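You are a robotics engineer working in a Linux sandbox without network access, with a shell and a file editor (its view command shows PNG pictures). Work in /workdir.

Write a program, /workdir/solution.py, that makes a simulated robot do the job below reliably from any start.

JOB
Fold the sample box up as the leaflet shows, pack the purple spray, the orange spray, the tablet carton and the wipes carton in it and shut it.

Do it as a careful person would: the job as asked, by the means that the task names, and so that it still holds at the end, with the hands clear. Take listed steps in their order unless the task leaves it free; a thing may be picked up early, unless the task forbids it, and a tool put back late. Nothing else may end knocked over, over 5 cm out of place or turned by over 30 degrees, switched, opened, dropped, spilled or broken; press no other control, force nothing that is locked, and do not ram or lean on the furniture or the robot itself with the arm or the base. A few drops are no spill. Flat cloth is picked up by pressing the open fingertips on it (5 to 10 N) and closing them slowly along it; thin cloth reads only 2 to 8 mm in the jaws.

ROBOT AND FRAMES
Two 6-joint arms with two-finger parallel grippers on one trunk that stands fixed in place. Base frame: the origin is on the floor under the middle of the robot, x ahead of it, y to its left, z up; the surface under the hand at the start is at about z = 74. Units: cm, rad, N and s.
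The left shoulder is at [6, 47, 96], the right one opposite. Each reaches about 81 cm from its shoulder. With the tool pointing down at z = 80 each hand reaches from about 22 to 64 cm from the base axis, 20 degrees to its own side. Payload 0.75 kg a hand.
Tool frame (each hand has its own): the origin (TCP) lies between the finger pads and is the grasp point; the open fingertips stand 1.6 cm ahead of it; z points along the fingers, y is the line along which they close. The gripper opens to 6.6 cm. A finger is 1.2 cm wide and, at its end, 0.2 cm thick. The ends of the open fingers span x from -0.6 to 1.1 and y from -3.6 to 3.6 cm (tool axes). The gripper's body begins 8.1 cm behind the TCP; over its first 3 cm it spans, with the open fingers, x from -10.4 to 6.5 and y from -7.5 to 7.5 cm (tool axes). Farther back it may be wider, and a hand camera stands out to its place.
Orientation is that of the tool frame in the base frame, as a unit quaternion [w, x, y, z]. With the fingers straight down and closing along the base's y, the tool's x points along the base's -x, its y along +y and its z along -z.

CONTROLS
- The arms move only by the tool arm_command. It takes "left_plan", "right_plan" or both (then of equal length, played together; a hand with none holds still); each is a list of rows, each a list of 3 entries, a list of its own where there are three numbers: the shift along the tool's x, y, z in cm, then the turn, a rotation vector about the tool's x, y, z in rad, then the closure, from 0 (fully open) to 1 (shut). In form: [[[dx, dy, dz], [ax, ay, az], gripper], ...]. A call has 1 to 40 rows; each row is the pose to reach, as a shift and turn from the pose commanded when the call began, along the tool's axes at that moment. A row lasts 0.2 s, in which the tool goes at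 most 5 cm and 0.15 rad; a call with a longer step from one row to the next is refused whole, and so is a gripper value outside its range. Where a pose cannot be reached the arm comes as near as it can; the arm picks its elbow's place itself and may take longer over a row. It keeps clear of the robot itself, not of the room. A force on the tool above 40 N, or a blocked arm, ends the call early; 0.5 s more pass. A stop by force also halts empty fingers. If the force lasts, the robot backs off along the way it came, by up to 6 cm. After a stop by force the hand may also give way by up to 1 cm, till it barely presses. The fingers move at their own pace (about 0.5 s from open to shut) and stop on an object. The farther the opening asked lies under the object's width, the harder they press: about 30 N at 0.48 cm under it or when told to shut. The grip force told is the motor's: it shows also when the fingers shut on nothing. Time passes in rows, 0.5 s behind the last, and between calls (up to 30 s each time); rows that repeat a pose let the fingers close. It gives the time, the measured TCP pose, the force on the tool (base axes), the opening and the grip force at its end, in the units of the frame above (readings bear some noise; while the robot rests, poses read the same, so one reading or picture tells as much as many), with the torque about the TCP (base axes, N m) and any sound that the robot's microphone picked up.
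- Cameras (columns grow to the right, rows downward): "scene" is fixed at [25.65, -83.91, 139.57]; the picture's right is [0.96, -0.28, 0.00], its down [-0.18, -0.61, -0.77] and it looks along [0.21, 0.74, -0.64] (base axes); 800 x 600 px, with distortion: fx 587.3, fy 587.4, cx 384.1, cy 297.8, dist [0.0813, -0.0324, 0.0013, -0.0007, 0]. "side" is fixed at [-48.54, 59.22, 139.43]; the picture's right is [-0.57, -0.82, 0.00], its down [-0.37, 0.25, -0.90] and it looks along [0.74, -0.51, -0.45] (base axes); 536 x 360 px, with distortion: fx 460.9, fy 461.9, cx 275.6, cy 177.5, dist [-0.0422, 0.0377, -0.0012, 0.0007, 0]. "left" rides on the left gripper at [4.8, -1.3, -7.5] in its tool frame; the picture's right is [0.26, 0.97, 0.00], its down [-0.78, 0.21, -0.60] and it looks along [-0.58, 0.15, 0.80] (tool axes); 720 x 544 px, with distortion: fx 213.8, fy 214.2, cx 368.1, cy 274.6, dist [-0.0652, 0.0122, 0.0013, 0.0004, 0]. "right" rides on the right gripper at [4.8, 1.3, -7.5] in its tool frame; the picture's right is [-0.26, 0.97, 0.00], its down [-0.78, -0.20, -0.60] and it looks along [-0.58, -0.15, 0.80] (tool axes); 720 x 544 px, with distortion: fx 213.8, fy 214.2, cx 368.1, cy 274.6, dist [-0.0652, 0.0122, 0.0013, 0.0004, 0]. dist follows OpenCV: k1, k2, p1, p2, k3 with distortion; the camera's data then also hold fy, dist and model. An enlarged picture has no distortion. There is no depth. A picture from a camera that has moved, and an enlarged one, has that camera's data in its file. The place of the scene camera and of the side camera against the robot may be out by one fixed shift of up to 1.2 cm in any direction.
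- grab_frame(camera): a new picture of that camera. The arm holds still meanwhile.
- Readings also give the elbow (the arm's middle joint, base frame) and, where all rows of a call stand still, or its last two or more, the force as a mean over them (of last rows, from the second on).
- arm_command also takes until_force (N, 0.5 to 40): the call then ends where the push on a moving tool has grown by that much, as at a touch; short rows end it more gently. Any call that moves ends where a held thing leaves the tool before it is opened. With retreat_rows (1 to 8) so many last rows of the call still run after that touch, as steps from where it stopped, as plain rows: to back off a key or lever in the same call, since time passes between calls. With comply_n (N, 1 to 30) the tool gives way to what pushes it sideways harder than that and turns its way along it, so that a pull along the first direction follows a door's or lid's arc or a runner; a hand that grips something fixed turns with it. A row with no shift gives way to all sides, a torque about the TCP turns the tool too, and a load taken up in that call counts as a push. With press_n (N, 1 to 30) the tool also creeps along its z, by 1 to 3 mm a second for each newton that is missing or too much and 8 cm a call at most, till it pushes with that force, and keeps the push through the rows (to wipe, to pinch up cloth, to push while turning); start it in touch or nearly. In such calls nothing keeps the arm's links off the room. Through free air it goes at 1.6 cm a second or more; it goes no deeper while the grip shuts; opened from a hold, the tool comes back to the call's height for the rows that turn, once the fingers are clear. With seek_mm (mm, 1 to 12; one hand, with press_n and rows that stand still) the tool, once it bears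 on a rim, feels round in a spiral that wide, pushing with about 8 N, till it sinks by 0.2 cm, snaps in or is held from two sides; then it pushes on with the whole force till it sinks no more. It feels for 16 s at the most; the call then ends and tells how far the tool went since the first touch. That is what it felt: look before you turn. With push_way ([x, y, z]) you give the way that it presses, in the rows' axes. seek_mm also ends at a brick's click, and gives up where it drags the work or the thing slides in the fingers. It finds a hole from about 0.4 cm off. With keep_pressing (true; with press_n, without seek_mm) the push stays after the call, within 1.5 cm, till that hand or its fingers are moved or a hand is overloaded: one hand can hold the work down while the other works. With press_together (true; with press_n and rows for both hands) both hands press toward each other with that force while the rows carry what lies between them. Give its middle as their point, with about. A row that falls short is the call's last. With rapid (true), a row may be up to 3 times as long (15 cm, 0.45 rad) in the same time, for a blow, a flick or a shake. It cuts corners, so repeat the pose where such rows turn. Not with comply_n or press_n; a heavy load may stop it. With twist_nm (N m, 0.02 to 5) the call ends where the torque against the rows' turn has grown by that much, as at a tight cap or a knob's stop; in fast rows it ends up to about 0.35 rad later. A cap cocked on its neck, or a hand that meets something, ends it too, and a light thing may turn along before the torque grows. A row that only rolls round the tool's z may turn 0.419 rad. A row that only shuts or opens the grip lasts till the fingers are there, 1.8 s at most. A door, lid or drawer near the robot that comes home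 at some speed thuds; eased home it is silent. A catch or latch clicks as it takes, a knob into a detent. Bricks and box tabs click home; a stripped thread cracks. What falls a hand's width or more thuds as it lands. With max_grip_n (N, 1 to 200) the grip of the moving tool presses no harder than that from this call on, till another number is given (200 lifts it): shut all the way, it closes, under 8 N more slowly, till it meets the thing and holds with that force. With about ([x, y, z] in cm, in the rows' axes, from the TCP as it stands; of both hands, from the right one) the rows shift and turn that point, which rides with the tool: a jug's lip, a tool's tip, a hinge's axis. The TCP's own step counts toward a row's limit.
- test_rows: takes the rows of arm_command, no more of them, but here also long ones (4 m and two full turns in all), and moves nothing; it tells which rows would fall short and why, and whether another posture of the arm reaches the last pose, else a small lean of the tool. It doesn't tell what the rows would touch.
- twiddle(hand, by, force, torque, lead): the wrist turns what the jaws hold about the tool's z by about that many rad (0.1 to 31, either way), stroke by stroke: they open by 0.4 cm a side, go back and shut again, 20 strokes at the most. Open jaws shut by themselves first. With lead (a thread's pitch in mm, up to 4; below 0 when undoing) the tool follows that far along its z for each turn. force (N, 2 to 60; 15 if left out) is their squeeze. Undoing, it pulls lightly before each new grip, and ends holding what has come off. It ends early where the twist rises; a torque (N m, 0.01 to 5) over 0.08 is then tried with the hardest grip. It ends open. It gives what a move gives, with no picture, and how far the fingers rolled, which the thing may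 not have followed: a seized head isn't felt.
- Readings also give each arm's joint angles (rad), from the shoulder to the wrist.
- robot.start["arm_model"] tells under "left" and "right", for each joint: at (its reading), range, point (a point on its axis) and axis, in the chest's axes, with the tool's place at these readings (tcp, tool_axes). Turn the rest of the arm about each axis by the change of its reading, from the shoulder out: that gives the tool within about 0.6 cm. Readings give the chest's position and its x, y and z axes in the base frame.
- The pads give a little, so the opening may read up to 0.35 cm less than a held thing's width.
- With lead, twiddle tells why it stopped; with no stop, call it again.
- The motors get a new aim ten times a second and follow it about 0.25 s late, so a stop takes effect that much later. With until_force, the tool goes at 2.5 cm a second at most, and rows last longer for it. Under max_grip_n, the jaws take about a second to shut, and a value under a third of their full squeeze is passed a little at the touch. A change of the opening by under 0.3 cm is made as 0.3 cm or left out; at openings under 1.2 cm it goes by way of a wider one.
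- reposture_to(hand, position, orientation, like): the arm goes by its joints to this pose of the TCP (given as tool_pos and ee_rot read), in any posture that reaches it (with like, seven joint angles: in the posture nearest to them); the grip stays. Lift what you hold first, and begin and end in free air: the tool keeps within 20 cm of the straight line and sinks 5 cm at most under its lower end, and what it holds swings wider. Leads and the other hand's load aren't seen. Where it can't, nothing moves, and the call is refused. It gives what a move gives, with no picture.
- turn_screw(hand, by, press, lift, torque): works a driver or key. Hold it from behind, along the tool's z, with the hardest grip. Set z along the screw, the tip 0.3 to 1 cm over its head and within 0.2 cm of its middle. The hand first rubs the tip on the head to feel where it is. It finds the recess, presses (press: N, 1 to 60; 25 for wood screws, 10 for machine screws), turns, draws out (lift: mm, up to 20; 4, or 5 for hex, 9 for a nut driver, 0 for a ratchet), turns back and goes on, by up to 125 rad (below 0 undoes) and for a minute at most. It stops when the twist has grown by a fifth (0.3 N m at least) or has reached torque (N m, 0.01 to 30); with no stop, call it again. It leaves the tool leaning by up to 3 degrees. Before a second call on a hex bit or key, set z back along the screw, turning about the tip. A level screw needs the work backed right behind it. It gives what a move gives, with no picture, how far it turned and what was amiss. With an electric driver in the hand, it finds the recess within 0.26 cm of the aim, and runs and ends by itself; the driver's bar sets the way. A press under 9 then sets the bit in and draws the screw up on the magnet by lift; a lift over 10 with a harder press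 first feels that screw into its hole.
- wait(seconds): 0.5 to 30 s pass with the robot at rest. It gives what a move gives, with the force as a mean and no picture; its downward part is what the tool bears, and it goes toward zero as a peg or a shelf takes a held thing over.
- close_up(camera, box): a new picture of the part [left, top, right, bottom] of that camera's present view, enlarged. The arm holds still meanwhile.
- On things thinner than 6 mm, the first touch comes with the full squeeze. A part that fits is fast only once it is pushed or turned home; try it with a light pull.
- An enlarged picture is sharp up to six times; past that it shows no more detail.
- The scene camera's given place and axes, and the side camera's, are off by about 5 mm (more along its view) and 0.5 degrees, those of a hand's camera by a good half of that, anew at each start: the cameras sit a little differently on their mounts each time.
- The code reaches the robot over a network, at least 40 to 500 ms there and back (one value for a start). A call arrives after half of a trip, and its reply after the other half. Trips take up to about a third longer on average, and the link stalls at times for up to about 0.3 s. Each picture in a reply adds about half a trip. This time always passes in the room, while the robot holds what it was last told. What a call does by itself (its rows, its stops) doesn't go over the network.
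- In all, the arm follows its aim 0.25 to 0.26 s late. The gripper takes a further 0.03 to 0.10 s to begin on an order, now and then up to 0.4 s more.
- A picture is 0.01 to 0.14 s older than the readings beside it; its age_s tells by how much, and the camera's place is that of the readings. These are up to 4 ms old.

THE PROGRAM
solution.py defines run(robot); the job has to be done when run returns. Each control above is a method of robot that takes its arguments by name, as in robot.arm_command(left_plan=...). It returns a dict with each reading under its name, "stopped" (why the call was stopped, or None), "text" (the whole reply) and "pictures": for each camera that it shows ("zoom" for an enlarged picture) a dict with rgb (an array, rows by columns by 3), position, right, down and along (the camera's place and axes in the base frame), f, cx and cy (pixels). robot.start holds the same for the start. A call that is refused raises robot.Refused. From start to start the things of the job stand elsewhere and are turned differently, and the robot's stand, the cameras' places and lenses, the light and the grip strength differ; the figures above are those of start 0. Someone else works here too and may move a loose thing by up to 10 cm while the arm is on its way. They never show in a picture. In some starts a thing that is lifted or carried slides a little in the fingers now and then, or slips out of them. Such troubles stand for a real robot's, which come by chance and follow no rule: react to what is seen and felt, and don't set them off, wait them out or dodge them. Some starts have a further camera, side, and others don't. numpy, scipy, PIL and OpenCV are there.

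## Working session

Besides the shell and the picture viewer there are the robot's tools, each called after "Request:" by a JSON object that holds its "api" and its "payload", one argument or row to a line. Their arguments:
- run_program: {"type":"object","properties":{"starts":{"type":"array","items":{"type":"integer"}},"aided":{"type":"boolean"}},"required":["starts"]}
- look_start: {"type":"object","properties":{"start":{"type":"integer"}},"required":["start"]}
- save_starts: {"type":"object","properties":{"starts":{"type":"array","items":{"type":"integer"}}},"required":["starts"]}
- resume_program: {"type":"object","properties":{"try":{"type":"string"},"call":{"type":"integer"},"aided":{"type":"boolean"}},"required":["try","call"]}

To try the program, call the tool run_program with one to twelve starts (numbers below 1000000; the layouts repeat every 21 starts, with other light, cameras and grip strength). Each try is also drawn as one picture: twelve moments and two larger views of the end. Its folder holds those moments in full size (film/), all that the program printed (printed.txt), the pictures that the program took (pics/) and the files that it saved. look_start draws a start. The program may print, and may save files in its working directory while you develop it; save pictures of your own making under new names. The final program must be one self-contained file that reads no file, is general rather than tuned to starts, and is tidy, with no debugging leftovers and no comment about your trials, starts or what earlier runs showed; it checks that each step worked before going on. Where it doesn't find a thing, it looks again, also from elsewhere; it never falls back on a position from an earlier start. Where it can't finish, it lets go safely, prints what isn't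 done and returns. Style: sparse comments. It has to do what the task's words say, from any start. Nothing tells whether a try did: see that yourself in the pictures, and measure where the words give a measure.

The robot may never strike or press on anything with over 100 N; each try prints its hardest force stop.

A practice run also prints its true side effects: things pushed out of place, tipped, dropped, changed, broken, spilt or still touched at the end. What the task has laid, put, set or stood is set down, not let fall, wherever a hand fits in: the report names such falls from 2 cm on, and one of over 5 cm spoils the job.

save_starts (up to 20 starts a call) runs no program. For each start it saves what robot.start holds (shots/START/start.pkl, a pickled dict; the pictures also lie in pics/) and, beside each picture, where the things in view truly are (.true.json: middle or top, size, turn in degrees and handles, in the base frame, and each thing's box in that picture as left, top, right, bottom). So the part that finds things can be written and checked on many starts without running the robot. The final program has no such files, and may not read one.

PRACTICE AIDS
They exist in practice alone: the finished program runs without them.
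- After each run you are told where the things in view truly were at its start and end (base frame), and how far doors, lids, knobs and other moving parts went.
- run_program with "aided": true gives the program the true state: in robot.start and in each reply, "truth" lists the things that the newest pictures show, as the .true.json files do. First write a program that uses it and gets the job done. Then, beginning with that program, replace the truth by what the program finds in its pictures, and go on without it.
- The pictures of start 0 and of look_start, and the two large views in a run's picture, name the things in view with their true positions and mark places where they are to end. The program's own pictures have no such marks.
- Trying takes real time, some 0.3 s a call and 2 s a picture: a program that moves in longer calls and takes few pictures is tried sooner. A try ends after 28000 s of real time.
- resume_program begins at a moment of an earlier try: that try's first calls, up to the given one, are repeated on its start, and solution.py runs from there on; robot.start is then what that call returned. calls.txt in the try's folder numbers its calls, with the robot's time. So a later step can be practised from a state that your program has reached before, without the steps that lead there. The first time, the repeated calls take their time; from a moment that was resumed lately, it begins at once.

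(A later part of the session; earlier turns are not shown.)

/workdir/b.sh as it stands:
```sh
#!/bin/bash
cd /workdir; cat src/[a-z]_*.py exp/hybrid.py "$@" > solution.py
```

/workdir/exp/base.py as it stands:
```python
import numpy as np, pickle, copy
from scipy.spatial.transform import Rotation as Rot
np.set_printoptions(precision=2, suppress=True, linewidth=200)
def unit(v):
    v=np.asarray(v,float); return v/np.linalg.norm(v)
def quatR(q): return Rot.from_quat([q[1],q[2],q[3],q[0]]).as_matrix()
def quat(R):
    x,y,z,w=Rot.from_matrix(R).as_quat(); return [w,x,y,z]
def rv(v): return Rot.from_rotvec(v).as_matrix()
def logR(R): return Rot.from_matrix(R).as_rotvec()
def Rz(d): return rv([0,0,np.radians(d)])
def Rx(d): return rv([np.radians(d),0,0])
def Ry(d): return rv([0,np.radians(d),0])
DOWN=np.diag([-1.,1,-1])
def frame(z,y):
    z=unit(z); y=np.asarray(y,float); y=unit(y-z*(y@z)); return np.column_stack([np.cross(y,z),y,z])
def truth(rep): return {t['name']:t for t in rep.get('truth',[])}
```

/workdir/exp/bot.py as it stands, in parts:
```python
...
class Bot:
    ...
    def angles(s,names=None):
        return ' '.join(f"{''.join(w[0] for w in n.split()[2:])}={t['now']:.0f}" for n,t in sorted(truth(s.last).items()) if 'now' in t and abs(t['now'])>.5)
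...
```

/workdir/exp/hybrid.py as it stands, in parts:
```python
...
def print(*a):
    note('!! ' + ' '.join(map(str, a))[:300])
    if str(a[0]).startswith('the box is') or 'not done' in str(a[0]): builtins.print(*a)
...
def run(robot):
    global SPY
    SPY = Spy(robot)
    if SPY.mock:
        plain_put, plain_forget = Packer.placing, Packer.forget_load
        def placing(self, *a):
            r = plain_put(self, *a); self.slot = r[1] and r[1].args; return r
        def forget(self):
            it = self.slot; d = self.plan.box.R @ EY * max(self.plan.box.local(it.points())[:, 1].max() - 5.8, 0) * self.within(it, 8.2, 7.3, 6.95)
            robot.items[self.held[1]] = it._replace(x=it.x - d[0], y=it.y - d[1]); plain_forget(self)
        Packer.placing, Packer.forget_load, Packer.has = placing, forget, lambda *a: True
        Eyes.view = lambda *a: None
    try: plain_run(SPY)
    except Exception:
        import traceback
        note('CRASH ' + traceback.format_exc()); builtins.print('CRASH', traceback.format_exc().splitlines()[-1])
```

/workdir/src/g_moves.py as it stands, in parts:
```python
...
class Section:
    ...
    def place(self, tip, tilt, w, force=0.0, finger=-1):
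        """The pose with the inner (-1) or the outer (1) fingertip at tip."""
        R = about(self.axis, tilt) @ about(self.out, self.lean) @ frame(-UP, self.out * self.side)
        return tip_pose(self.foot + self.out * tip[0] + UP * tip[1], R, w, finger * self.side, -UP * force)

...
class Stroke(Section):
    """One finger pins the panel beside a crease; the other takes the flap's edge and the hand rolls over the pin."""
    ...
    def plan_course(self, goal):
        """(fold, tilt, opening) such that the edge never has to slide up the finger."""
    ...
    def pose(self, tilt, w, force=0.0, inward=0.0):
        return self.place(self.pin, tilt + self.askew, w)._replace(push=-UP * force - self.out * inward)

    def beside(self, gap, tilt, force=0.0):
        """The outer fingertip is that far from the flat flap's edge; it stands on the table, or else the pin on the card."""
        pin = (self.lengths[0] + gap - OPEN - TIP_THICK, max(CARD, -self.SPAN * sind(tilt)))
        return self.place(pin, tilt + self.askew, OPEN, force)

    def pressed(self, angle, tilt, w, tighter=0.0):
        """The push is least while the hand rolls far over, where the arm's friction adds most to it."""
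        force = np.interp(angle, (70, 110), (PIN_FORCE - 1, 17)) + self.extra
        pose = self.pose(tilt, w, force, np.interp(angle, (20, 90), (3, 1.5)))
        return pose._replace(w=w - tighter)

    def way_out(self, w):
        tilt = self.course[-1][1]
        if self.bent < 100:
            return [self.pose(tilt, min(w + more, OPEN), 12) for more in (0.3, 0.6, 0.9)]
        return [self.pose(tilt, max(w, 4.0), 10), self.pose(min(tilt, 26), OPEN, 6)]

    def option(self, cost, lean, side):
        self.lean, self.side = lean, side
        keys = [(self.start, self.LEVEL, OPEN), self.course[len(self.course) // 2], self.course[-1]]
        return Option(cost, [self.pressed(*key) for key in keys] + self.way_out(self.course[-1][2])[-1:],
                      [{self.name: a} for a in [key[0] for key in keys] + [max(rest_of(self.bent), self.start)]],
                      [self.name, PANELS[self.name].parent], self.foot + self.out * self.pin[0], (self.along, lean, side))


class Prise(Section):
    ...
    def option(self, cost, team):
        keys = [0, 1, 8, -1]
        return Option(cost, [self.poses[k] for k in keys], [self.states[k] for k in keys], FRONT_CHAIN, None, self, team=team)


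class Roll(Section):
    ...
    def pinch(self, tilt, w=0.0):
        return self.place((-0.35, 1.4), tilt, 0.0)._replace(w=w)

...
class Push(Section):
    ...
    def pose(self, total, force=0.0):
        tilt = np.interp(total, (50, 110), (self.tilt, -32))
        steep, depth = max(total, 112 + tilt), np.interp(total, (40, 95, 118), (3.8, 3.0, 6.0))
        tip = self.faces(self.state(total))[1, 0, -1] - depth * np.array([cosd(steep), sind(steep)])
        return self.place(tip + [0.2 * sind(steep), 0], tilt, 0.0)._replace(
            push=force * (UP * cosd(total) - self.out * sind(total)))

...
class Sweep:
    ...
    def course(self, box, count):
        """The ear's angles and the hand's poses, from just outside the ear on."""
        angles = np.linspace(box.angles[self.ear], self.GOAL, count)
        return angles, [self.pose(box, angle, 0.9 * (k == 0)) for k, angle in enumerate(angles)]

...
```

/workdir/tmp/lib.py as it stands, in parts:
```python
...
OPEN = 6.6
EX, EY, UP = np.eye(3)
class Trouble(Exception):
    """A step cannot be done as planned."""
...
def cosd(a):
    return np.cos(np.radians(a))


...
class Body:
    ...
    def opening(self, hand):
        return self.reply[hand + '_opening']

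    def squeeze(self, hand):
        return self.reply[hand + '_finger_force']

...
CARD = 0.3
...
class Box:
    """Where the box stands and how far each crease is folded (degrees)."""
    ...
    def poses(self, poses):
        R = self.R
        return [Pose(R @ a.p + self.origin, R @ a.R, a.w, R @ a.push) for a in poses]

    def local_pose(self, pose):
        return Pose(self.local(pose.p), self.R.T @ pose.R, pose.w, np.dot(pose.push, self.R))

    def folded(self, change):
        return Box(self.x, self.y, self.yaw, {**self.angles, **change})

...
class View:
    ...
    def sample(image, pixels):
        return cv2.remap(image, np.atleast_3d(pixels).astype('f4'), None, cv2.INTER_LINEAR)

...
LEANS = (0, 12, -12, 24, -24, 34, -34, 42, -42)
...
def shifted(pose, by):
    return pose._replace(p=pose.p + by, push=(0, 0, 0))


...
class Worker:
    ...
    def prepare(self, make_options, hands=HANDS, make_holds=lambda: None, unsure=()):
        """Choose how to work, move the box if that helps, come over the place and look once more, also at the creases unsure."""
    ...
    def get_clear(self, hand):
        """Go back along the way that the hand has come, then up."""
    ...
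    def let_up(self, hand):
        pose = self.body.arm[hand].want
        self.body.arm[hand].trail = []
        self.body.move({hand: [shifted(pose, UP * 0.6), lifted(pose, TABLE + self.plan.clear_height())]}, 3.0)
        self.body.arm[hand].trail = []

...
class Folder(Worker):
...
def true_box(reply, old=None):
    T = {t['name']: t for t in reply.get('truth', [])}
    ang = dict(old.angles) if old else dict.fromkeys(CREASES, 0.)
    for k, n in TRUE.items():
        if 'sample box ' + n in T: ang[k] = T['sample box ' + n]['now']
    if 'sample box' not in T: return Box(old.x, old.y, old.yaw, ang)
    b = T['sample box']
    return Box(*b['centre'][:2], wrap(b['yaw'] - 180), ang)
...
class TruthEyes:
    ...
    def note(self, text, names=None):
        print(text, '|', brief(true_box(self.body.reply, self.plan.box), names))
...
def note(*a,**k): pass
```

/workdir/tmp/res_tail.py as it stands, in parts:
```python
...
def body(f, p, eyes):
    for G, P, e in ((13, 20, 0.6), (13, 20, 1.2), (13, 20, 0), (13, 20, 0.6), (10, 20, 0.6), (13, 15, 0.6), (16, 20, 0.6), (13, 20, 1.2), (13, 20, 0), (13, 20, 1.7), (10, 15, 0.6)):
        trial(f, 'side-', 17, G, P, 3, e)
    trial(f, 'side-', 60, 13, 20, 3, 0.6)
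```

```bash
cd /workdir; cat src/k_pack.py src/e_goods.py
```

```text
# ---------------------------------------------------------------- packing

Grip = namedtuple('Grip', 'spin lean along width')
WALLS = ['floor'] + SIDES + FORE_EARS + REAR_EARS + FRONT_CHAIN
WIDER = 0.55


class Packer(Worker):
    def __init__(self, eyes):
        super().__init__(eyes)
        self.held = None

    def within(self, item, across, back, front):
        X, Y, _ = self.plan.box.local(item.points()).T
        return np.abs(X).max() < across and Y.min() > -back and Y.max() < front

    def stowed(self, item):
        """Whether it lies in the box, clear of where the lid's wings and flap go."""
        return self.within(item, 8.8, 8.4, 6.6)

    def others(self, kind):
        return [item for item in {**self.plan.goods, **self.plan.packed}.values() if item.kind != kind]

    def neighbours(self, kind):
        """Points of the other goods, in the box's frame."""
        return self.plan.box.local(np.vstack([NOTHING] + [item.points() for item in self.others(kind)]))

    def slots(self, kind):
        """(cost, item) for free places in the box: sprays across its back, cartons before them."""
        box, others = self.plan.box, self.others(kind)
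        if Item(kind, 0, 0, 0).round:
            places = [(2 * (y + 5.7) + 0.1 * abs(x), x, y, yaw)
                      for x, y, yaw in itertools.product((0, -1.6, 1.6), np.arange(-5.7, 3.5, 0.25), (0, 180))]
        else:
            xs = (-4.8, -3.7, 3.7, 4.8) + (0,) * (len(self.plan.packed) > 2)
            places = [(0.6 * abs(y - 3.4) + 0.4 * abs(abs(x) - 3.7), x, y, yaw)
                      for x, y, yaw in itertools.product(xs, np.arange(4.4, -5.5, -0.25), range(0, 360, 90))]
        slots = [(cost, Item(kind, *box.world((x, y, 0))[:2], box.yaw + yaw)) for cost, x, y, yaw in sorted(places)]
        return [(cost, item) for cost, item in slots
                if self.within(item, 8.2, 7.3, 6.95) and not any(item.meets(one, 0.2) for one in others)]

    def stopovers(self, kind):
        """(cost, item) for free places on the table, from where a thing can be taken with a better grip."""
        box, rest = self.plan.box, np.vstack(list(self.eyes.rest.values()))
        taken = cKDTree(np.vstack([self.neighbours(kind), box.points(), box.local(rest)])[:, :2])
        return [(20 + 0.1 * abs(x - 42), Item(kind, x, y, yaw))
                for x, y in itertools.product(range(38, 57, 3), np.arange(-6, rest[:, 1].max(initial=15) - 3, 3))
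                if taken.query(box.local((x, y, 0))[:2])[0] > 6.5 for yaw in range(0, 360, 30)]

    def priced(self, cost, poses, around, least=0.05, **more):
        """An option for poses that are given in the room, if the fingers stay clear of the points around."""
        poses = [self.plan.box.local_pose(pose) for pose in poses]
        gap = hand_gap(poses[-1], around[np.linalg.norm(around - poses[-1].p, axis=1) < 18])
        return [Option(cost + 4 * max(0.55 - gap, 0), poses, [{}] * len(poses), WALLS, **more)] * bool(gap > least)

    def surroundings(self, kind):
        walls = self.plan.box.points(WALLS[1:])
        return np.vstack([self.neighbours(kind), walls])

    def best(self, hand, options, far=WORK_X):
        """(cost, option) for the cheapest of the options that the hand can do."""
        plan = self.plan
        for cost, option, poses in plan.ranked(hand, options, [plan.box], 0):
            if plan.clears_box(option) and all(plan.in_room(hand_corners(pose), far) for pose in plan.box.poses(poses)):
                return cost[0], option
        return np.inf, None

    def placing(self, hand, grip, slots, around):
        """(cost, option) for the best way to set down what is held with that grip."""
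        options, tried = [], {}
        for cost, item in slots:
            for roll in (0, 10, -10, 20, -20) if item.round else (0,):
                if tried.setdefault((item.yaw, roll), 0) < 9 and cosd(roll) * cosd(grip.lean) > cosd(48):
                    found = self.priced(cost + (roll / 20) ** 2, [item.grasp(grip, WIDER, roll)], around, args=item)
                    options += found
                    tried[item.yaw, roll] += len(found)
        return self.best(hand, options)

    @staticmethod
    def approach(item, grip, roll):
        """The pose from which the thing is looked at and the one, with open fingers, in which it is taken."""
        pose = item.grasp(grip, 2.2, roll)
        return [lifted(shifted(pose, -pose.R[:, 2] * 8), TABLE + 6), pose]

    def picking(self, item):
        """The hand, and the option for it, with which a thing is best taken and then set down."""
        around, slots, found = self.surroundings(item.kind), self.slots(item.kind), []
        far = max(WORK_X, item.points()[:, 0].max() + 1.5)
        spins, shifts, rolls = ((0, 180), (0,), (0,)) if item.round else (range(0, 360, 90), (0, -1.2, 1.2), (0, 10, -10))
        for hand, spin, lean, along in itertools.product(HANDS, spins, LEANS + (46, -46), shifts):
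            grip, options = Grip(spin, lean, along, item.kind.size[spin % 180 == 0]), []
            for roll in rolls:
                cost = (lean / 35) ** 2 + abs(along) / 2 + abs(roll) / 4 + 5 * (grip.width > 5)
                options += self.priced(cost, self.approach(item, grip, roll), around, args=(grip, roll))
            cost, option = self.best(hand, options, far)
            found += [(cost, hand, option)] * bool(option)
        best = (np.inf, None, None)
        for cost, hand, option in sorted(found, key=lambda entry: entry[0]):
            if cost < best[0]:
                cost += min(self.placing(hand, option.args[0], slots, around)[0], 20)
                best = min(best, (cost, hand, option), key=lambda entry: entry[0])
        if not best[2]:
            raise Trouble(f'no hand can take the {item.kind.name}')
        return best[1:]

    @staticmethod
    def near(item, seen, distance):
        """seen, turned like item, if it is as good as the same."""
        if seen:
            turned = wrap(seen.yaw - item.yaw, 360 if item.round else 180)
            if np.hypot(seen.x - item.x, seen.y - item.y) < distance and abs(turned) < 14:
                return seen._replace(yaw=item.yaw + turned)

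    def pick(self, kind):
        plan, go, local = self.plan, self.plan.go, self.plan.box.local_pose
        seen = self.eyes.locate(kind, HANDS[0])
        for _ in range(4):
            item = plan.goods[kind] = seen
            hand, option = self.picking(item)
            self.chosen = (hand, option.poses[0].R)
            plan.park(other(hand))
            plan.come_over(hand, option.poses[0])
            go(hand, option.poses[:1], 3.0)
            seen = spot([self.eyes.view(hand)], kind)
            note(f'pick {hand} {kind.name} {option.args}', item=seen or item) #DEBUG
            if item := self.near(item, seen, 1.5):
                break
            seen = seen or self.eyes.locate(kind, hand)
        else:
            raise Trouble(f'the {kind.name} does not stay where it is')
        grip, roll = option.args
        above, pose = map(local, self.approach(item, grip, roll))
        self.body.arm[hand].trail = []
        go(hand, [above, shifted(pose, -pose.R[:, 2] * 2.5), pose], 1.5)
        seen = spot([self.eyes.view(hand)], kind)
        note(f'  between {bool(seen)}', item=seen or item) #DEBUG
        if not self.near(item, seen, 1.2):
            raise Stopped(f'the {kind.name} is not between the fingers')
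        self.feel(hand, [shifted(pose, UP * (CARD - hand_corners(pose)[:, 2].min()))])
        go(hand, [pose] * 2 + [pose._replace(w=0.0)] * 6, max_grip_n=kind.squeeze)
        note(f'  gripped {self.body.opening(hand)} {self.body.squeeze(hand)}N', item=item) #DEBUG
        if not self.has(hand, kind, grip):
            go(hand, [pose] * 3)
            raise Stopped(f'the {kind.name} is not in the grip')
        taken = plan.box.poses([pose])[0]
        self.held, self.body.load[hand] = (hand, kind, grip), (item.points() - taken.p) @ taken.R
        del plan.goods[kind]
        self.body.arm[hand].trail = []
        go(hand, [shifted(pose, UP * 1.5)], 0.7)
        go(hand, [lifted(above, plan.clear_height())], 2.0)
        self.body.arm[hand].trail = []

    def has(self, hand, kind, grip):
        return -0.8 < self.body.opening(hand) - grip.width < 0.45

    def forget_load(self):
        self.held, self.body.load = None, {}

    def put(self, in_box=True):
        plan, (hand, kind, grip) = self.plan, self.held
        around = self.surroundings(kind)
        option = self.placing(hand, grip, self.slots(kind) * in_box, around)[1] or self.placing(hand, grip, self.stopovers(kind), around)[1]
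        if not option:
            raise Trouble(f'there is no place for the {kind.name}')
        pose, self.chosen = option.poses[0], (hand, option.poses[0].R)
        plan.come_over(hand, pose)
        self.see(hand)
        plan.come_over(hand, pose)
        note(f'put {plan.box.local(option.args.origin)} {wrap(option.args.yaw - plan.box.yaw):.0f} cost {option.cost:.1f} op {self.body.opening(hand)}', item=option.args) #DEBUG
        self.come_down(hand, pose)
        if self.within(option.args, 8.2, 7.3, 6.95):
            pose = shifted(pose, -EY * max(plan.box.local(option.args.points())[:, 1].max() - 5.8, 0))
        plan.go(hand, [shifted(pose, UP * 0.5), pose, pose._replace(push=-UP * 4)], step=0.4)
        note(f'  down {self.body.pose(hand).p[2] - self.body.arm[hand].want.p[2]:.2f} op {self.body.opening(hand)}', item=option.args) #DEBUG
        if self.body.pose(hand).p[2] - self.body.arm[hand].want.p[2] > 1.5:
            raise Stopped(f'the {kind.name} has come down on something')
        self.forget_load()
        pose = pose._replace(w=min(self.body.opening(hand) + WIDER + 0.15, OPEN))
        self.body.arm[hand].want = self.body.arm[hand].want._replace(w=pose.w)
        plan.go(hand, [pose._replace(push=-UP * 2)] * 4 + [pose, shifted(pose, UP * 3)], step=0.8)
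        plan.go(hand, [lifted(pose, 9.0)._replace(w=OPEN)], 3.0, max_grip_n=200)
        self.body.arm[hand].trail = []

    def check(self, kind, hand):
        """Look where a thing lies; tells whether it is packed."""
        item = self.eyes.locate(kind, hand)
        self.plan.packed.pop(kind, None)
        self.plan.goods.pop(kind, None)
        (self.plan.packed if self.stowed(item) else self.plan.goods)[kind] = item
        note(f'  check {kind.name} {self.stowed(item)} {self.plan.box.local(item.origin)} {wrap(item.yaw - self.plan.box.yaw):.0f}', item=item) #DEBUG
        return kind in self.plan.packed

    def pack_one(self, kind):
        self.plan.failed = []
        for _ in range(12):
            if self.held and not self.has(*self.held):
                print(f'the {kind.name} has slipped out of the fingers')
                self.forget_load()
            elif self.held:
                self.attempt(self.put)
            elif self.check(kind, self.chosen[0]):
                return
            else:
                self.attempt(self.place_box)
                self.attempt(self.pick, kind)
        raise Trouble(f'the {kind.name} is not packed')

    def pack(self):
        for kind in KINDS * 2:
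            self.pack_one(kind)


# ---------------------------------------------------------------- the goods

Kind = namedtuple('Kind', 'name colour size grasp squeeze')
KINDS = [Kind('purple spray', 'purple', (11.6, 3.1, 3.1), -2.0, 14), Kind('orange spray', 'orange', (11.6, 3.1, 3.1), -2.0, 14),
         Kind('tablet carton', 'green', (6.0, 4.0, 2.2), 0.0, 8), Kind('wipes carton', 'blue', (6.0, 4.5, 2.0), 0.0, 8)]
# log(red / green) and log(blue / green)
PALETTE = {'white': (0, 0), 'card': (0.18, -0.22), 'wall': (-0.17, 0.08), 'teal': (-0.6, 0.04), 'yellow': (0.04, -0.4),
           'orange': (0.4, -0.48), 'purple': (0.1, 0.28), 'green': (-0.36, -0.2), 'blue': (-0.34, 0.34), 'salmon': (0.21, -0.1)}
SHADE = {name: index + 1 for index, name in enumerate(PALETTE)}
BLURRED = [('blue', 'wall'), ('green', 'wall'), ('green', 'teal'), ('orange', 'yellow'), ('yellow', 'orange'), ('white', 'wall'),
           ('salmon', 'card'), ('salmon', 'white')]
WORTH = np.pad([[(1.5 if drawn == seen else 0 if (drawn, seen) in BLURRED else -0.6) * (0.4 if drawn == 'white' else 1)
                 for seen in PALETTE] for drawn in PALETTE], (1, 0))


def rod(start, end, radius, count=2):
    return np.array([(x, radius * cosd(a), 1.55 + radius * sind(a)) for x in np.linspace(start, end, count) for a in range(0, 360, 30)])


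@functools.cache
def parts_of(kind):
    """(corners, shade) of the convex parts that show; x runs along the thing from its middle, z up from its underside."""
    length, width, height = kind.size
    if width == height:
        cuts, shades = (-5.7, -3.8, -3.55, -1.5, -0.6, 0.35), ('yellow', kind.colour, 'white', kind.colour, 'yellow')
        return [(rod(a, b, 1.3 if shade == 'yellow' else 1.5), SHADE[shade]) for a, b, shade in zip(cuts, cuts[1:], shades)] + [
            (rod(1.2, 5.4, 0.8), SHADE['purple' if kind.colour == 'purple' else 'salmon'])]
    return [(block((-length / 2, length / 2), (-width / 2, width / 2), (0, height)), SHADE[kind.colour]),
            (block((-2.5, 2.5), (-0.35 * width, 0.35 * width), (height,)), SHADE['white'])]


@functools.cache
def cloud_of(kind):
    length, width, height = kind.size
    if width == height:
        return np.vstack([rod(-5.8, 0.6, 1.55, 10), rod(1.2, 5.8, 1.05, 7)])
    return block(np.linspace(-length, length, 11) / 2, np.linspace(-width, width, 8) / 2, (0, height / 2, height))


class Item(namedtuple('Item', 'kind x y yaw')):
    """One of the goods where it lies: on the table, the rest or the box's floor, which are all within 3 mm of BASE."""
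    BASE = TABLE + CARD

    @property
    def round(self):
        return self.kind.size[1] == self.kind.size[2]

    @property
    def origin(self):
        return np.array([self.x, self.y, self.BASE])

    def world(self, points):
        return np.asarray(points) @ about(UP, self.yaw).T + self.origin

    def points(self):
        return self.world(cloud_of(self.kind))

    def ground(self):
        """The item and, under a spray, its part of the rest."""
        return np.vstack([self.points(), self.world(block(range(-6, 7), (-3.3, -2, 2, 3.3)[:4 * self.round], (0.3,)).reshape(-1, 3))])

    def meets(self, item, margin):
        outlines = [((a.x, a.y), np.add(a.kind.size[:2], margin).tolist(), a.yaw) for a in (self, item)]
        return cv2.rotatedRectangleIntersection(*outlines)[0] > 0

    def grasp(self, grip, wider, roll=0):
        """The pose that takes it with that grip, rolled about its middle."""
        middle = UP * self.kind.size[2] / 2
        pose = standing(np.array([grip.along, 0, 0.85]), about(EY, grip.lean) @ DOWN, min(grip.width + wider, OPEN))
        R = about(UP, self.yaw + grip.spin) @ about(EX, roll)
        return Pose(self.world(middle + EX * self.kind.grasp) + R @ (pose.p - middle), R @ pose.R, pose.w)


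def shades_of(view):
    """For each pixel the nearest colour of the palette; 0 where it is dark or hidden."""
    if view.shades is None:
        red, green, blue = np.moveaxis(np.log(view.rgb + 0.1), 2, 0)
        nearest = np.argmin([(red - green - a) ** 2 + (blue - green - b) ** 2 for a, b in PALETTE.values()], axis=0) + 1
        nearest[(nearest == SHADE['salmon']) & (view.rgb[..., 0] < 0.7)] = SHADE['card']
        view.shades = (nearest * (view.free > 0.5) * (view.rgb.max(2) > np.where(nearest > SHADE['teal'], 0.22, DARK))).astype('u1')
    return view.shades


def likeness(view, item):
    """The areas (cm2) of the item that the picture bears out less those that it belies, and both together."""
    shades, depth = shades_of(view), (item.origin - view.t) @ view.R[:, 2]
    parts = sorted(((item.world(corners), shade) for corners, shade in parts_of(item.kind)),
                   key=lambda part: -np.linalg.norm(part[0].mean(0) - view.t))
    outlines = [view.pixels(corners) for corners, _ in parts]
    (left, top), (right, bottom) = np.clip([np.vstack(outlines).min(0), np.vstack(outlines).max(0) + 2], 0, shades.shape[::-1]).astype(int)
    if depth < 6 or left == right or top == bottom:
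        return np.zeros(2)
    drawn = np.zeros((bottom - top, right - left), 'u1')
    for outline, (_, shade) in zip(outlines, parts):
        cv2.fillConvexPoly(drawn, cv2.convexHull(((outline - [left, top]) * 16).astype('i4')), shade, shift=4)
    worth = WORTH[drawn, shades[top:bottom, left:right]]
    return np.array([worth.sum(), np.abs(worth).sum()]) * (depth / view.f[0]) ** 2 * depth / np.linalg.norm(item.origin - view.t)


def spot(views, kind):
    """The thing of that kind where the pictures show it, or None."""
    def score(place):
        return sum(max(likeness(view, Item(kind, *place))[0], -2) for view in views)

    seeds = []
    for view in views:
        _, _, stats, middles = cv2.connectedComponentsWithStats((shades_of(view) == SHADE[kind.colour]).astype('u1'))
        for index in 1 + np.argsort(-stats[1:, cv2.CC_STAT_AREA])[:6]:
            ray = view.R @ [*(middles[index] - view.c) / view.f, 1]
            x, y, _ = view.t + ray * (TABLE + 2 - view.t[2]) / min(ray[2], -0.01)
            if stats[index, cv2.CC_STAT_AREA] > 8 and 12 < x < 90 and abs(y) < 50:
                seeds.append((x, y))
    if not seeds:
        return None
    behind = 1.0 if kind.grasp else 0.0
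    found = [climb(score, max(((x + behind * cosd(yaw), y + behind * sind(yaw), yaw) for x, y in seeds), key=score),
                   np.diag([1.0, 1.0, 12]), 2) for yaw in range(0, 360, 30)]
    item = Item(kind, *climb(score, max(found, key=lambda entry: entry[1])[0], np.diag([0.2, 0.2, 3]), 2)[0])
    return item if any(good > 6 and good > 0.5 * both for good, both in (likeness(view, item) for view in views)) else None
```

```bash
cd /workdir; cat src/h_eyes.py; cat exp/resume.py
```

```text
# ---------------------------------------------------------------- looking

Sighting = namedtuple('Sighting', 'hand q R t weight')
ERRORS = np.repeat([0.05, 0.05, 0.6, 0.009, 0.3, 0.006], 3)
FLAT = np.full(len(CREASES), 0.01)
LINK = block((-4.5, 4.5), (-4.5, 4.5), (-4.5, 4.5))


def matched(views, box, names=PANELS):
    """The length (pixels) of those panels' edges that is in view, and the share of it that the pictures bear out."""
    panel, length, sharp = np.hstack([view.contour(box) for view in views])
    length = length * np.isin(panel, [list(PANELS).index(name) for name in names])
    return length.sum(), length @ (sharp > 0.35) / (length.sum() + 1)


def recognise(views, guess, changed):
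    """The box as the pictures show it, and how unsure (cm or degrees) its x, y, yaw and folds remain."""
    loose = [3 + CREASES.index(name) for name in changed]
    spread = np.array([1.5, 1.5, 4] + [15 if name in changed else 2.5 if abs(guess.angles[name]) > 3 else 0.7 for name in CREASES])
    steps = np.diag([2.0, 2.0, 6.0] + [12.0] * len(CREASES))[[0, 1, 2] + loose]
    step = climb(lambda step: sum(view.cover(guess.stepped(step)) for view in views) - 120 * np.abs(step / spread).sum(),
                 0 * spread, steps, 3)[0]
    found = []
    for box in [guess] + [guess.stepped(step)] * bool(step.any()):
        tried = [copy.copy(view) for view in views]
        box = adjust(tried, box, spread)[0]
        for name in changed:
            box = max((box.folded({name: angle}) for angle in [box.angles[name], *range(-45 * ('ear' in name), 125, 3)]),
                      key=lambda box: sum(view.agreement(box) for view in tried) - 0.5 * abs(box.angles[name] - guess.angles[name]))
        box, known = adjust(tried, box, spread, ((2.5, 1.8), (1.3, 1.0)))
        found.append((sum(view.agreement(box) for view in tried), box, known, tried))
    _, box, known, views = max(found, key=lambda entry: entry[0])
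    doubt = np.sqrt(np.diag(np.linalg.inv(known + np.diag(priors(views, spread)))))[:len(spread)]
    if matched(views, box)[1] < 0.7:
        doubt[:3] = spread[:3]
    for name, index in zip(changed, loose):
        length, share = matched(views, box, [name])
        if length < 40 or share < 0.55:
            doubt[index] = spread[index]
    return box, doubt


def cast_about(views, guess, changed):
    """A fresh guess for a box that is far from where it was expected, or folded quite otherwise."""
    def cover(box):
        return sum(view.cover(box) * (np.linalg.norm(view.t - guess.origin) / view.f[0]) ** 2 for view in views)

    def moved(box):
        steps = itertools.product(range(-12, 13, 3), range(-12, 13, 3), range(-45, 46, 15))
        step = climb(lambda step: cover(box.stepped(step)), max(steps, key=lambda step: cover(box.stepped(step))), np.diag([2, 2, 8]), 2)[0]
        return box.stepped(step)

    def refolded(box):
        for name in changed:
            names = [name] + [PANELS[name].parent] * (PANELS[name].parent in changed)
            box = max([box] + [box.folded(dict(zip(names, angles))) for angles in itertools.product(range(0, 106, 15), repeat=len(names))],
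                      key=cover)
        return box

    return max((refolded(moved(guess)), moved(refolded(guess))), key=cover)


def register(view, blank):
    """Move a camera to where its picture of the flat blank puts it; returns what the picture tells, if it is a good one."""
    scale = np.repeat([1, 0.6 / np.linalg.norm(view.t - blank.origin)], 3)

    def score(change):
        moved = copy.copy(view)
        moved.move(*np.split(change * scale, 2))
        return moved.cover(blank) - 60 * change @ change

    view.move(*np.split(climb(score, np.zeros(6), np.eye(6), 2)[0] * scale, 2))
    view.slack = (1.0, scale[3])
    for _ in range(3):
        known = adjust([view], blank, np.r_[1e-3, 1e-3, 1e-3, FLAT])[1][-6:, -6:]
    length, share = matched([view], blank)
    note(f'   register {length:.0f} {share:.2f}') #DEBUG
    return known if length > 400 and share > 0.85 else None


class Eyes:
    """Calibrates the arms and cameras on the flat blank, then keeps track of the box and the goods."""

    def __init__(self, planner):
        self.plan, self.body, self.robot = planner, planner.body, planner.body.robot
        start = self.robot.start
        self.lens = start['pictures']
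        self.white = {camera: white_of(picture) for camera, picture in self.lens.items()}
        self.fixed = {camera: (camera_axes(picture), np.array(picture['position'], float))
                      for camera, picture in self.lens.items() if camera not in HANDS}
        self.errors, self.mount, self.sightings, self.rest = {hand: 0 * ERRORS for hand in HANDS}, {}, [], {}
        for hand in HANDS:
            R, picture = Rotation.from_quat(np.roll(start[hand + '_ee_rot'], -1)).as_matrix(), self.lens[hand]
            self.mount[hand] = R.T @ camera_axes(picture), np.subtract(picture['position'], start[hand + '_tool_pos']) @ R

    def camera(self, hand, q):
        """Where a hand's camera truly is at these joint readings."""
        (R, t), errors = self.mount[hand], self.errors[hand]
        place, axes = self.body.arm[hand].place(q)
        return axes @ turn(errors[15:]) @ R, place + axes @ (t + errors[12:15])

    def robot_parts(self, camera):
        parts = []
        for hand, arm in self.body.arm.items():
            pose, joints = self.body.pose(hand), arm.chain(arm.q)[3]
            parts += [part @ pose.R.T + pose.p for part in np.split(finger_corners(pose.w), 2) + HOUSING * (hand != camera)]
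            parts += [np.vstack([joints[k] + LINK, joints[k + 1] + LINK]) for k in (1, 2) if hand != camera]
        return parts

    def view(self, camera, picture=None):
        picture = picture or self.robot.grab_frame(camera=camera)['pictures'][camera]
        if camera not in HANDS:
            return View(picture, self.white[camera], *self.fixed[camera], self.robot_parts(camera))
        arm, tool = self.body.arm[camera], camera_axes(picture) @ self.mount[camera][0].T
        q = Arm(camera).solve(picture['position'] - tool @ self.mount[camera][1], tool)
        if np.abs(q - arm.q).max() < 0.1:
            arm.q = q
        return View(picture, self.white[camera], *self.camera(camera, arm.q), self.robot_parts(camera))

    def close_view(self, camera):
        """An enlarged view of the box."""
        lens, (R, t) = self.lens[camera], self.fixed.get(camera) or self.camera(camera, self.body.arm[camera].q)
        v = (self.plan.box.world(self.plan.box.points()) - t) @ R
        pixels = v[:, :2] / np.maximum(v[:, 2:], 1) * lens['f'] + [lens['cx'], lens['cy']]
        margin = 5 * lens['f'] / np.linalg.norm(v, axis=1).mean()
        low, high = np.clip([pixels.min(0) - margin, pixels.max(0) + margin], 0, lens['rgb'].shape[1::-1]).astype(int)
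        if (high - low).min() < 40 or (high - low).max() > 450:
            return self.view(camera)
        return self.view(camera, self.robot.close_up(camera=camera, box=low.tolist() + high.tolist())['pictures']['zoom'])

    @staticmethod
    def find_blank(views):
        def score(place):
            return sum(view.cover(Box(*place)) * (np.linalg.norm(view.t - [40, 0, TABLE]) / view.f[0]) ** 2 for view in views)

        seeds = sorted(itertools.product((34, 44, 54), (-24, -12, 0, 12), range(-180, 180, 30)), key=score)[-4:]
        place = max((climb(score, seed, np.diag([4, 4, 12])) for seed in seeds), key=lambda found: found[1])[0]
        for view in views:
            view.slack = (0.8, 0.01)
        box = adjust(views, Box(*place), np.r_[2, 2, 5, FLAT])[0]
        length, share = matched(views, box)
        return box if length > 350 and share > 0.7 else None

    def sight(self, hand):
        """Note where a picture of the flat blank puts the hand's camera, and now and then calibrate anew."""
        box, view = self.plan.box, self.view(hand)
        known = register(view, box)
        if known is not None:
            unsure = np.linalg.inv(known + np.diag(np.repeat([0.01, 10], 3))) + np.diag(np.repeat([0.02, 0.0006], 3) ** 2)
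            self.sightings.append(Sighting(hand, self.body.arm[hand].q, box.R.T @ view.R, box.local(view.t),
                                           np.linalg.cholesky(np.linalg.inv(unsure)).T))
            if self.sighted(hand) in (1, 3, 6):
                self.settle()
        return view

    def sighted(self, hand):
        return sum(sighting.hand == hand for sighting in self.sightings)

    def settle(self):
        """Fit the errors of both arms and cameras, and the blank's place, to all sightings."""
        def misfits(values):
            box, found = self.plan.home.stepped(values[:3] * self.anchor), [values]
            for hand, errors in zip(HANDS, values[3:].reshape(2, -1) * ERRORS):
                self.errors[hand] = errors
                self.body.arm[hand].calibrate(errors)
            for hand, q, R, t, weight in self.sightings:
                axes, place = self.camera(hand, q)
                found.append(weight @ np.r_[place - box.world(t), cv2.Rodrigues(axes @ (box.R @ R).T)[0][:, 0]])
            self.plan.box = box
            return np.concatenate(found)

        start = np.concatenate([np.zeros(3)] + [self.errors[hand] / ERRORS for hand in HANDS])
        self.misfit = misfits(least_squares(misfits, start, loss='soft_l1', f_scale=2.0, max_nfev=40).x)

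    anchor = 1.5

    def lookouts(self, hand, count):
        """Poses over the blank that are as unlike each other as the arm's joints allow."""
        box, arm = self.plan.box, self.body.arm[hand]
        poses = [lifted(Pose(box.world((x, y, 0)) - R[:, 2] * 14, R), TABLE + 11)
                 for x, y in itertools.product((-9, 9), (12, -3, -20)) for _, R in attitudes((0, 20, 38))]
        joints = arm.solve(np.array([pose.p for pose in poses]), np.array([pose.R for pose in poses]))
        fit = [k for k in np.flatnonzero(arm.at_ease(joints) & (np.abs(joints[:, 5]) < 2.4))
               if hand_corners(poses[k])[:, 0].min() > 15 and poses[k].p[0] > PLATFORM_X + 5 and self.plan.clears_room([poses[k]])]
        marks, chosen = joints * [3, 3, 3, 1.3, 2, 0.8], []
        while len(chosen) < min(count, len(fit)):
            chosen.append(max(fit, key=lambda k: np.linalg.norm(marks[k] - marks[chosen], axis=1).min(initial=99)))
        while chosen:
            nearest = min(chosen, key=lambda k: np.abs(joints[k] - arm.q).max())
            chosen.remove(nearest)
            yield poses[nearest]

    def visit(self, hand, pose):
        try:
            self.plan.travel(hand, pose)
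        except Trouble as why:
            print(why)
            return False
        return True

    def survey(self):
        """Find the blank, calibrate the arms and the cameras on it and find the table's edge."""
        plan, views = self.plan, []
        plan.box = self.find_blank([self.view(camera, self.lens[camera]) for camera in self.fixed])
        if not plan.box:
            for hand in HANDS:
                plan.park(hand)
            plan.box = self.find_blank([self.view(camera) for camera in self.lens])
        if not plan.box:
            raise Trouble('the flat box is not to be seen')
        plan.home = plan.box
        self.debug('home') #DEBUG
        for hand in HANDS:
            self.sight(hand)
            plan.park(hand)
            self.sight(hand)
        for hand in HANDS:
            views += [self.sight(hand) for pose in self.lookouts(hand, 11) if self.visit(hand, pose)]
            if self.sighted(hand) < 6:
                raise Trouble(f'the {hand} arm could not be calibrated')
            plan.park(hand)
        self.settle()
        plan.home = plan.box
        for camera in list(self.fixed):
            view = self.close_view(camera)
            if register(view, plan.box) is None:
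                del self.fixed[camera]
            else:
                self.fixed[camera] = view.R, view.t
        xs = np.arange(16, 40, 0.5)
        ground = np.stack(np.meshgrid(xs, np.arange(-42, 26), [TABLE]), -1)[:, :, 0]
        bare = sum(view.sample(view.lit * (view.rgb.mean(2) > 0.62) * (view.rgb[..., 0] - view.rgb[..., 2] < BROWN), view.pixels(ground))
                   for view in views)
        plan.table_edge = xs[np.argmax((bare > 1.5).mean(0) > 0.2)]

    def look(self, hand, changed=()):
        """Find the box anew, with more cameras and from elsewhere if need be; changed names creases that have been worked."""
        needed = np.array([0.15, 0.15, 0.8] + [{'rim': 99, 'inner': 12}.get(name, 2.0) if name in changed else 99 for name in CREASES])
        guess = self.plan.box
        for afresh in (False, True):
            views = []
            for view in self.fresh_views(hand) if afresh else self.views(hand):
                views.append(view)
                if len(views) < (len(self.fixed) + 2 if afresh else 1 + bool(changed)):
                    continue
                if afresh:
                    guess = cast_about(views, self.plan.box, changed)
                box, doubt = recognise(views, guess, changed)
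                if (doubt < needed * (1 + 2 * (len(views) > len(self.fixed) + 1))).all():
                    self.plan.box = box
                    return
        if (doubt > 3 * needed)[:3].any():
            raise Trouble('the box cannot be made out')
        self.plan.box = box

    def views(self, hand):
        view = self.view(hand)
        view.slack = (0.06, 0.002)
        yield view
        for camera in [*self.fixed, other(hand)]:
            yield self.close_view(camera)
        yield from self.views_from_above(hand, [self.plan.box.world((0, y, 0)) for y in (2, -10)])

    def fresh_views(self, hand):
        for one in (hand, other(hand)):
            self.plan.park(one)
        yield from (self.view(camera) for camera in (*self.fixed, *HANDS))
        yield from self.views_from_above(hand, [self.plan.box.world((0, y, 0)) for y in (2, -10)])

    def views_from_above(self, hand, targets):
        """A view of each target, each time with the hand turned another way."""
        plan, arm, taken = self.plan, self.body.arm[hand], []
        for target in targets:
            poses = [lifted(Pose(target - R[:, 2] * 20, R), TABLE + max(plan.box.top, 12) + 4) for _, R in attitudes((0, 25, 40))]
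            joints = arm.solve(np.array([pose.p for pose in poses]), np.array([pose.R for pose in poses]))
            fit = [k for k in np.flatnonzero(arm.at_ease(joints)) if plan.clears_room([poses[k]])
                   and all(angle_between(poses[k], pose) > 1.0 for pose in taken)]
            if fit:
                taken.append(poses[min(fit, key=lambda k: np.abs(joints[k] - arm.q).max() + 2 * poses[k].R[2, 2])])
                plan.make_way(hand, taken[-1])
                if self.visit(hand, taken[-1]):
                    yield self.view(hand)

    def note_goods(self, views):
        """Bring the goods that are not yet packed up to date, as far as these views show them."""
        plan = self.plan
        for kind in KINDS:
            item = None if kind in plan.packed else spot(views, kind)
            if item:
                plan.goods[kind] = item
                self.rest.setdefault(kind, item.ground() if item.round else NOTHING)
        plan.things = np.vstack([NOTHING, *self.rest.values(), *(item.ground() for item in plan.goods.values())])

    def watch_goods(self):
        self.note_goods([self.view(camera) for camera in [*list(self.fixed)[:1], HANDS[0]]])

    def locate(self, kind, hand):
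        """Where that thing is now; it is looked for with every camera, and then from above."""
        views = itertools.chain((self.view(camera) for camera in (hand, *self.fixed, other(hand))),
                                self.views_from_above(HANDS[0], [self.plan.box.origin] + [
                                    np.array([x, y, TABLE]) for x, y in ((36, 20), (54, 22), (66, 20), (52, 2), (34, 4))]))
        item = next(filter(None, (spot([view], kind) for view in views)), None)
        if not item:
            raise Trouble(f'the {kind.name} is not to be seen')
        return item


def run(robot):
    global SPY
    SPY = Spy(robot); S = STATE
    SPY.start = SPY.wait(seconds=0.5)
    eyes = Eyes.__new__(Eyes); plan = eyes.plan = Planner(Body(SPY)); eyes.body, eyes.robot = plan.body, SPY
    eyes.lens = {c: dict(p, rgb=np.zeros(p['shape'], 'u1')) for c, p in S['lens'].items()}
    eyes.white = {c: np.array(v, 'f4') for c, v in S['white'].items()}
    eyes.mount, eyes.fixed = [{c: tuple(map(np.array, v)) for c, v in S[k].items()} for k in ('mount', 'fixed')]
    eyes.errors, eyes.rest = {h: np.array(v) for h, v in S['errors'].items()}, {}
    for h in HANDS: plan.body.arm[h].calibrate(eyes.errors[h])
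    plan.home, eyes.true_home, plan.table_edge = Box(*S['home']), Box(*S['true']), S['edge']
    for c in (*eyes.fixed, *HANDS): SPY.grab_frame(camera=c)
    t = true_box(); plan.box = Box(*(np.array([t.x, t.y, t.yaw]) + eyes.bias), t.angles)
    note('resumed ' + brief(t))
    try: body(Folder(eyes), Packer(eyes), eyes)
    except Exception:
        import traceback
        note('CRASH ' + traceback.format_exc()); builtins.print('CRASH', traceback.format_exc().splitlines()[-1])
```

```bash
cd /workdir; sed -i 's/return self.place((-0.35, 1.4), tilt, 0.0)._replace(w=w)/return self.place((-0.57, 1.6), tilt, 0.0)._replace(w=w)/' src/g_moves.py
cat > exp/flat1.py <<'EOF'

def exp_fold(self):
    import random
    rnd = random.Random(int(self.plan.box.x * 100))
    plan, go = self.plan, self.plan.go
    def sync():
        t = true_box(); plan.box = Box(*(np.array([t.x, t.y, t.yaw]) + self.eyes.bias), t.angles)
    def trial(hand, name, args, level, grip):
        stroke = Stroke(plan.box.folded({name: 0.0}), [name], 16, *args)
        stroke.LEVEL = level; stroke.course = stroke.plan_course(16)
        peak = plan.peak(hand, plan.box.poses([stroke.pressed(*key) for key in stroke.course]))
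        stroke.extra = np.clip(33 - plan.caution - peak, -5, 6)
        plan.nudge[hand] = 0.0
        t0 = true_box()
        self.level(hand, stroke)
        def enc():
            R = plan.box.local_pose(self.body.pose(hand)).R
            return np.degrees(np.arcsin(R[2, 1] * stroke.side) / cosd(stroke.lean)) 
        stroke.foot = stroke.foot - stroke.out * 0.4
        go(hand, [stroke.beside(gap, -4.5, 3) for gap in (1.1, 0, 0)] + [stroke.pressed(0, stroke.LEVEL, OPEN)], step=0.4)
        t1, e1 = true_box(), enc()
        go(hand, [stroke.pressed(*key)._replace(w=stroke.lengths[0] - 0.2) for key in stroke.course[:1] * 9 + stroke.course], max_grip_n=grip)
        t2, op, sq = true_box(), self.body.opening(hand), self.body.squeeze(hand)
        self.body.arm[hand].want = self.body.arm[hand].want._replace(w=self.body.opening(hand))
        go(hand, stroke.way_out(self.body.opening(hand)), max_grip_n=200)
        go(hand, [shifted(stroke.pose(0, OPEN), UP * 2.5 + stroke.out * 0.6)])
        t3 = true_box()
        d = lambda a, b: (b.origin - a.origin) @ t0.R @ stroke.out
        note(f'T {name} {hand} {args[1]} {args[2]} L {level} G {grip} ex {stroke.extra:.0f} askew {stroke.askew:.2f} nudge {plan.nudge[hand]:.2f} enc {e1 - stroke.askew:.2f} slide {d(t0, t1):.2f} {d(t1, t2):.2f} op {op} {sq:.0f}N a0 {t0.angles[name]:.0f} a {t2.angles[name]:.0f} {t3.angles[name]:.0f}')
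        sync()
        if t3.angles[name] > 1:
            flat = stroke.place((stroke.lengths[0] - 1.0, CARD), -14, OPEN, finger=1)
            go(hand, [shifted(flat, UP * 2.5), shifted(flat, UP * 1.2), flat, flat._replace(push=-UP * 14), flat, shifted(flat, UP * 2)], step=1.0)
            sync()
    for name, spots in (('side+', (0, 3, -3)), ('side-', (0, 3, -3)), ('wing+', (0, 2, -2)), ('wing-', (0, 2, -2)), ('flap', (0, 3, -3))):
        def options():
            strokes = [Stroke(plan.box.folded({name: 0.0}), [name], 100, along) for along in spots]
            return [stroke.option(0.1 * rank + (lean / 12) ** 2, lean, side) for rank, stroke in enumerate(strokes) for lean in LEANS for side in (1, -1)]
        try:
            hand, option, *_ = self.prepare(options)
        except Trouble as why:
            print(why); continue
        plan.clear_height = lambda: 2.5
        for level in rnd.sample([-2.9, -2.2, -1.5, -0.8], 4):
            try:
                trial(hand, name, option.args, level, rnd.choice([7, 10, 13]))
            except Trouble as why:
                print(why); self.get_clear(hand); sync()
        del plan.clear_height
        self.let_up(hand)
    raise Trouble('experiment over')
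Folder.fold = exp_fold
EOF
./b.sh exp/flat1.py; cat mocks.sh; cat mock.py | head -60
```

```text
#!/bin/bash
cd /workdir; echo "$@" | tr ' ' '\n' | OMP_NUM_THREADS=1 OPENBLAS_NUM_THREADS=1 xargs -P 2 -I{} sh -c 'echo "{}: $(python3 mock.py {} 2>&1 | tail -3 | cut -c1-150 | tr "\n" " ") drags $(grep -c " drag " /tmp/mk/{}/log.txt) puts $(grep -c " put " /tmp/mk/{}/log.txt) !! $(grep -c "!!" /tmp/mk/{}/log.txt)"'
"""kinematics-only stand-in to catch crashes and reach errors: python3 mock.py START [start.pkl]"""
import sys,json,runpy,os,pickle
exec(open('/workdir/exp/base.py').read()); exec(open('/workdir/exp/kin.py').read())
class Mock:
    class Refused(Exception): pass
    def __init__(s,n):
        s.start=pickle.load(open(f'/workdir/shots/{n}/start.pkl','rb')); T={}
        for c in ['scene','left','right','side']:
            for t in json.load(open(f'/workdir/shots/{n}/pics/000_{c}.true.json'))['things']: T[t['name']]=t
        s.items={}; s.chaos=float(os.environ.get('CHAOS',0)); s.noise=1; np.random.seed(n+int(os.environ.get('SEED',0))); s.edge=[25,24,30,23.5,27.5,28.5,30,25,27.5,20.5,23.5,24,23,24,24,18,30,25,28.5,23.5][n]; s.start['truth']=list(T.values()); s.T=[]; s.t=0; s.K={h:Kin(h) for h in('left','right')}; s.calls=0
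        s.cmd={h:(np.array(s.start[h+'_tool_pos']),DOWN) for h in s.K}; s.q={h:joints(s.start,h) for h in s.K}; s.g={h:0 for h in s.K}
    def rep(s):
        s.calls+=1; r={'stopped':None,'text':'time','time_s':round(s.t,1),'truth':s.T,'pictures':{}}
        for h in s.K:
            q=s.q[h].copy(); q[1]+=0.018; p,R=s.K[h].fk(q)
            r.update({h+'_tool_pos':p.tolist(),h+'_ee_rot':quat(R),h+'_joint angles':np.insert(q,2,0).tolist(),h+'_force':[0,0,0],h+'_ft_torque':[0,0,0],h+'_opening':6.6*(1-s.g[h]),h+'_finger_force':0})
        return r
    def arm_command(s,left_plan=None,right_plan=None,**k):
        stop=np.random.rand()<s.chaos; cut=np.random.rand()
        for h,P in(('left',left_plan),('right',right_plan)):
            if not P: continue
            if stop: P=P[:int(len(P)*cut)+1]
            assert 1<=len(P)<=40; p0,R0=s.cmd[h]; pp,RR=p0,R0
            for d,a,g in P:
                p,R=p0+R0@d,R0@rv(a); assert 0<=g<=1
                if np.linalg.norm(p-pp)>5 or np.linalg.norm(logR(RR.T@R))>.15: raise s.Refused(f'step {np.linalg.norm(p-pp)} {np.linalg.norm(logR(RR.T@R))}')
                q=s.K[h].ik(p,R,s.q[h]); assert q is not None,(h,p); s.q[h]=q; pp,RR=p,R; s.g[h]=g
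            s.cmd[h]=(p,R); n=len(P)
        s.t+=n*.2+1; r=s.rep()
        if stop: r['stopped']='stopped: the force on the tool passed its limit at 40 N'
        return r
    def reposture_to(s,hand,position,orientation,like=None):
        s.cmd[hand]=(np.array(position),quatR(orientation)); s.q[hand]=s.K[hand].ik(*s.cmd[hand]); assert s.q[hand] is not None; s.t+=2; return s.rep()
    def test_rows(s,**k): return {'text':'ok'}
    def wait(s,seconds): s.t+=seconds; return s.rep()
    def grab_frame(s,camera): return {'pictures':{camera:s.start['pictures'][camera]},'truth':s.T}
    def close_up(s,camera,box): return {'pictures':{'zoom':s.start['pictures'][camera]},'truth':s.T}
if __name__=='__main__':
    m=Mock(int(sys.argv[1])); d='/tmp/mk/'+sys.argv[1]; os.makedirs(d,exist_ok=True); os.chdir(d); os.system('rm -f log.txt dump.pkl')
    runpy.run_path('/workdir/solution.py')['run'](m); print('mock ok',m.t,m.calls)
```

```bash
cd /workdir; ./mocks.sh 5 7; grep -v "look" /tmp/mk/5/log.txt | head -20
```

```text
5: experiment over; not done: folding it, packing it, shutting it mock ok 336.79999999999995 126  drags 0 puts 0 !! 5
7: experiment over; not done: folding it, packing it, shutting it mock ok 504.4 199  drags 0 puts 0 !! 2
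  94  181    miss right -2.44
  96  182 !! there is no card under the right hand
 106  193    miss right -2.43
 108  195 !! there is no card under the right hand
 122  217    miss right -2.44
 124  218 !! there is no card under the right hand
 138  240    miss right -2.42
 140  241 !! there is no card under the right hand
 150  257    miss right -1.99
 152  259    miss right -1.48
 160  271 T flap right 12 -1 L -2.2 G 7 ex 6 askew -2.50 nudge -0.45 enc -2.86 slide 0.00 0.00 op 3.7499999999999996 0N a0 0 a 0 0
 164  274    miss right -2.01
 166  277    miss right -1.49
 174  288 T flap right 12 -1 L -0.8 G 10 ex 6 askew -2.50 nudge -0.45 enc -1.35 slide 0.00 0.00 op 3.7499999999999996 0N a0 0 a 0 0
 178  292    miss right -2.01
 180  294    miss right -1.49
 188  306 T flap right 12 -1 L -2.9 G 13 ex 6 askew -2.50 nudge -0.45 enc -3.52 slide 0.00 0.00 op 3.7499999999999996 0N a0 0 a 0 0
 192  309    miss right -2.01
 194  311    miss right -1.49
 202  323 T flap right 12 -1 L -1.5 G 13 ex 6 askew -2.50 nudge -0.45 enc -2.07 slide 0.00 0.00 op 3.7499999999999996 0N a0 0 a 0 0
```

```bash
cd /workdir; sed -i 's/        Eyes.view = lambda \*a: None/        Eyes.view = lambda *a: None; Worker.too_high = lambda *a: 0.0/' exp/hybrid.py; ./b.sh exp/flat1.py; ./mocks.sh 5 7; grep " T " /tmp/mk/5/log.txt | head -8
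```

```text
7: experiment over; not done: folding it, packing it, shutting it mock ok 571.8000000000003 229  drags 1 puts 0 !! 7
5: experiment over; not done: folding it, packing it, shutting it mock ok 618.7999999999996 244  drags 4 puts 0 !! 7
 123  224 T side+ left -24 1 L -2.2 G 7 ex 4 askew 0.00 nudge 0.00 enc -4.49 slide 0.00 0.00 op 4.569999999999999 0N a0 0 a 0 0
 185  305 T side- right 0 -1 L -0.8 G 10 ex -0 askew 0.00 nudge 0.00 enc 0.82 slide 0.00 0.00 op 4.569999999999999 0N a0 0 a 0 0
 199  322 T side- right 0 -1 L -1.5 G 7 ex -3 askew 0.00 nudge 0.00 enc 0.06 slide 0.00 0.00 op 4.569999999999999 0N a0 0 a 0 0
 213  339 T side- right 0 -1 L -2.2 G 7 ex -3 askew 0.00 nudge 0.00 enc -0.59 slide 0.00 0.00 op 4.569999999999999 0N a0 0 a 0 0
 227  356 T side- right 0 -1 L -2.9 G 7 ex -3 askew 0.00 nudge 0.00 enc -1.24 slide 0.00 0.00 op 4.569999999999999 0N a0 0 a 0 0
 267  411 T wing+ right -12 -1 L -1.5 G 13 ex 3 askew 0.00 nudge 0.00 enc -5.46 slide 0.00 0.00 op 3.7199999999999998 0N a0 0 a 0 0
 316  473 T wing- right 0 -1 L -2.2 G 13 ex -1 askew 0.00 nudge 0.00 enc -0.53 slide 0.00 0.00 op 3.7199999999999998 0N a0 0 a 0 0
 330  490 T wing- right 0 -1 L -1.5 G 7 ex -1 askew 0.00 nudge 0.00 enc 0.43 slide 0.00 0.00 op 3.7199999999999998 0N a0 0 a 0 0
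```

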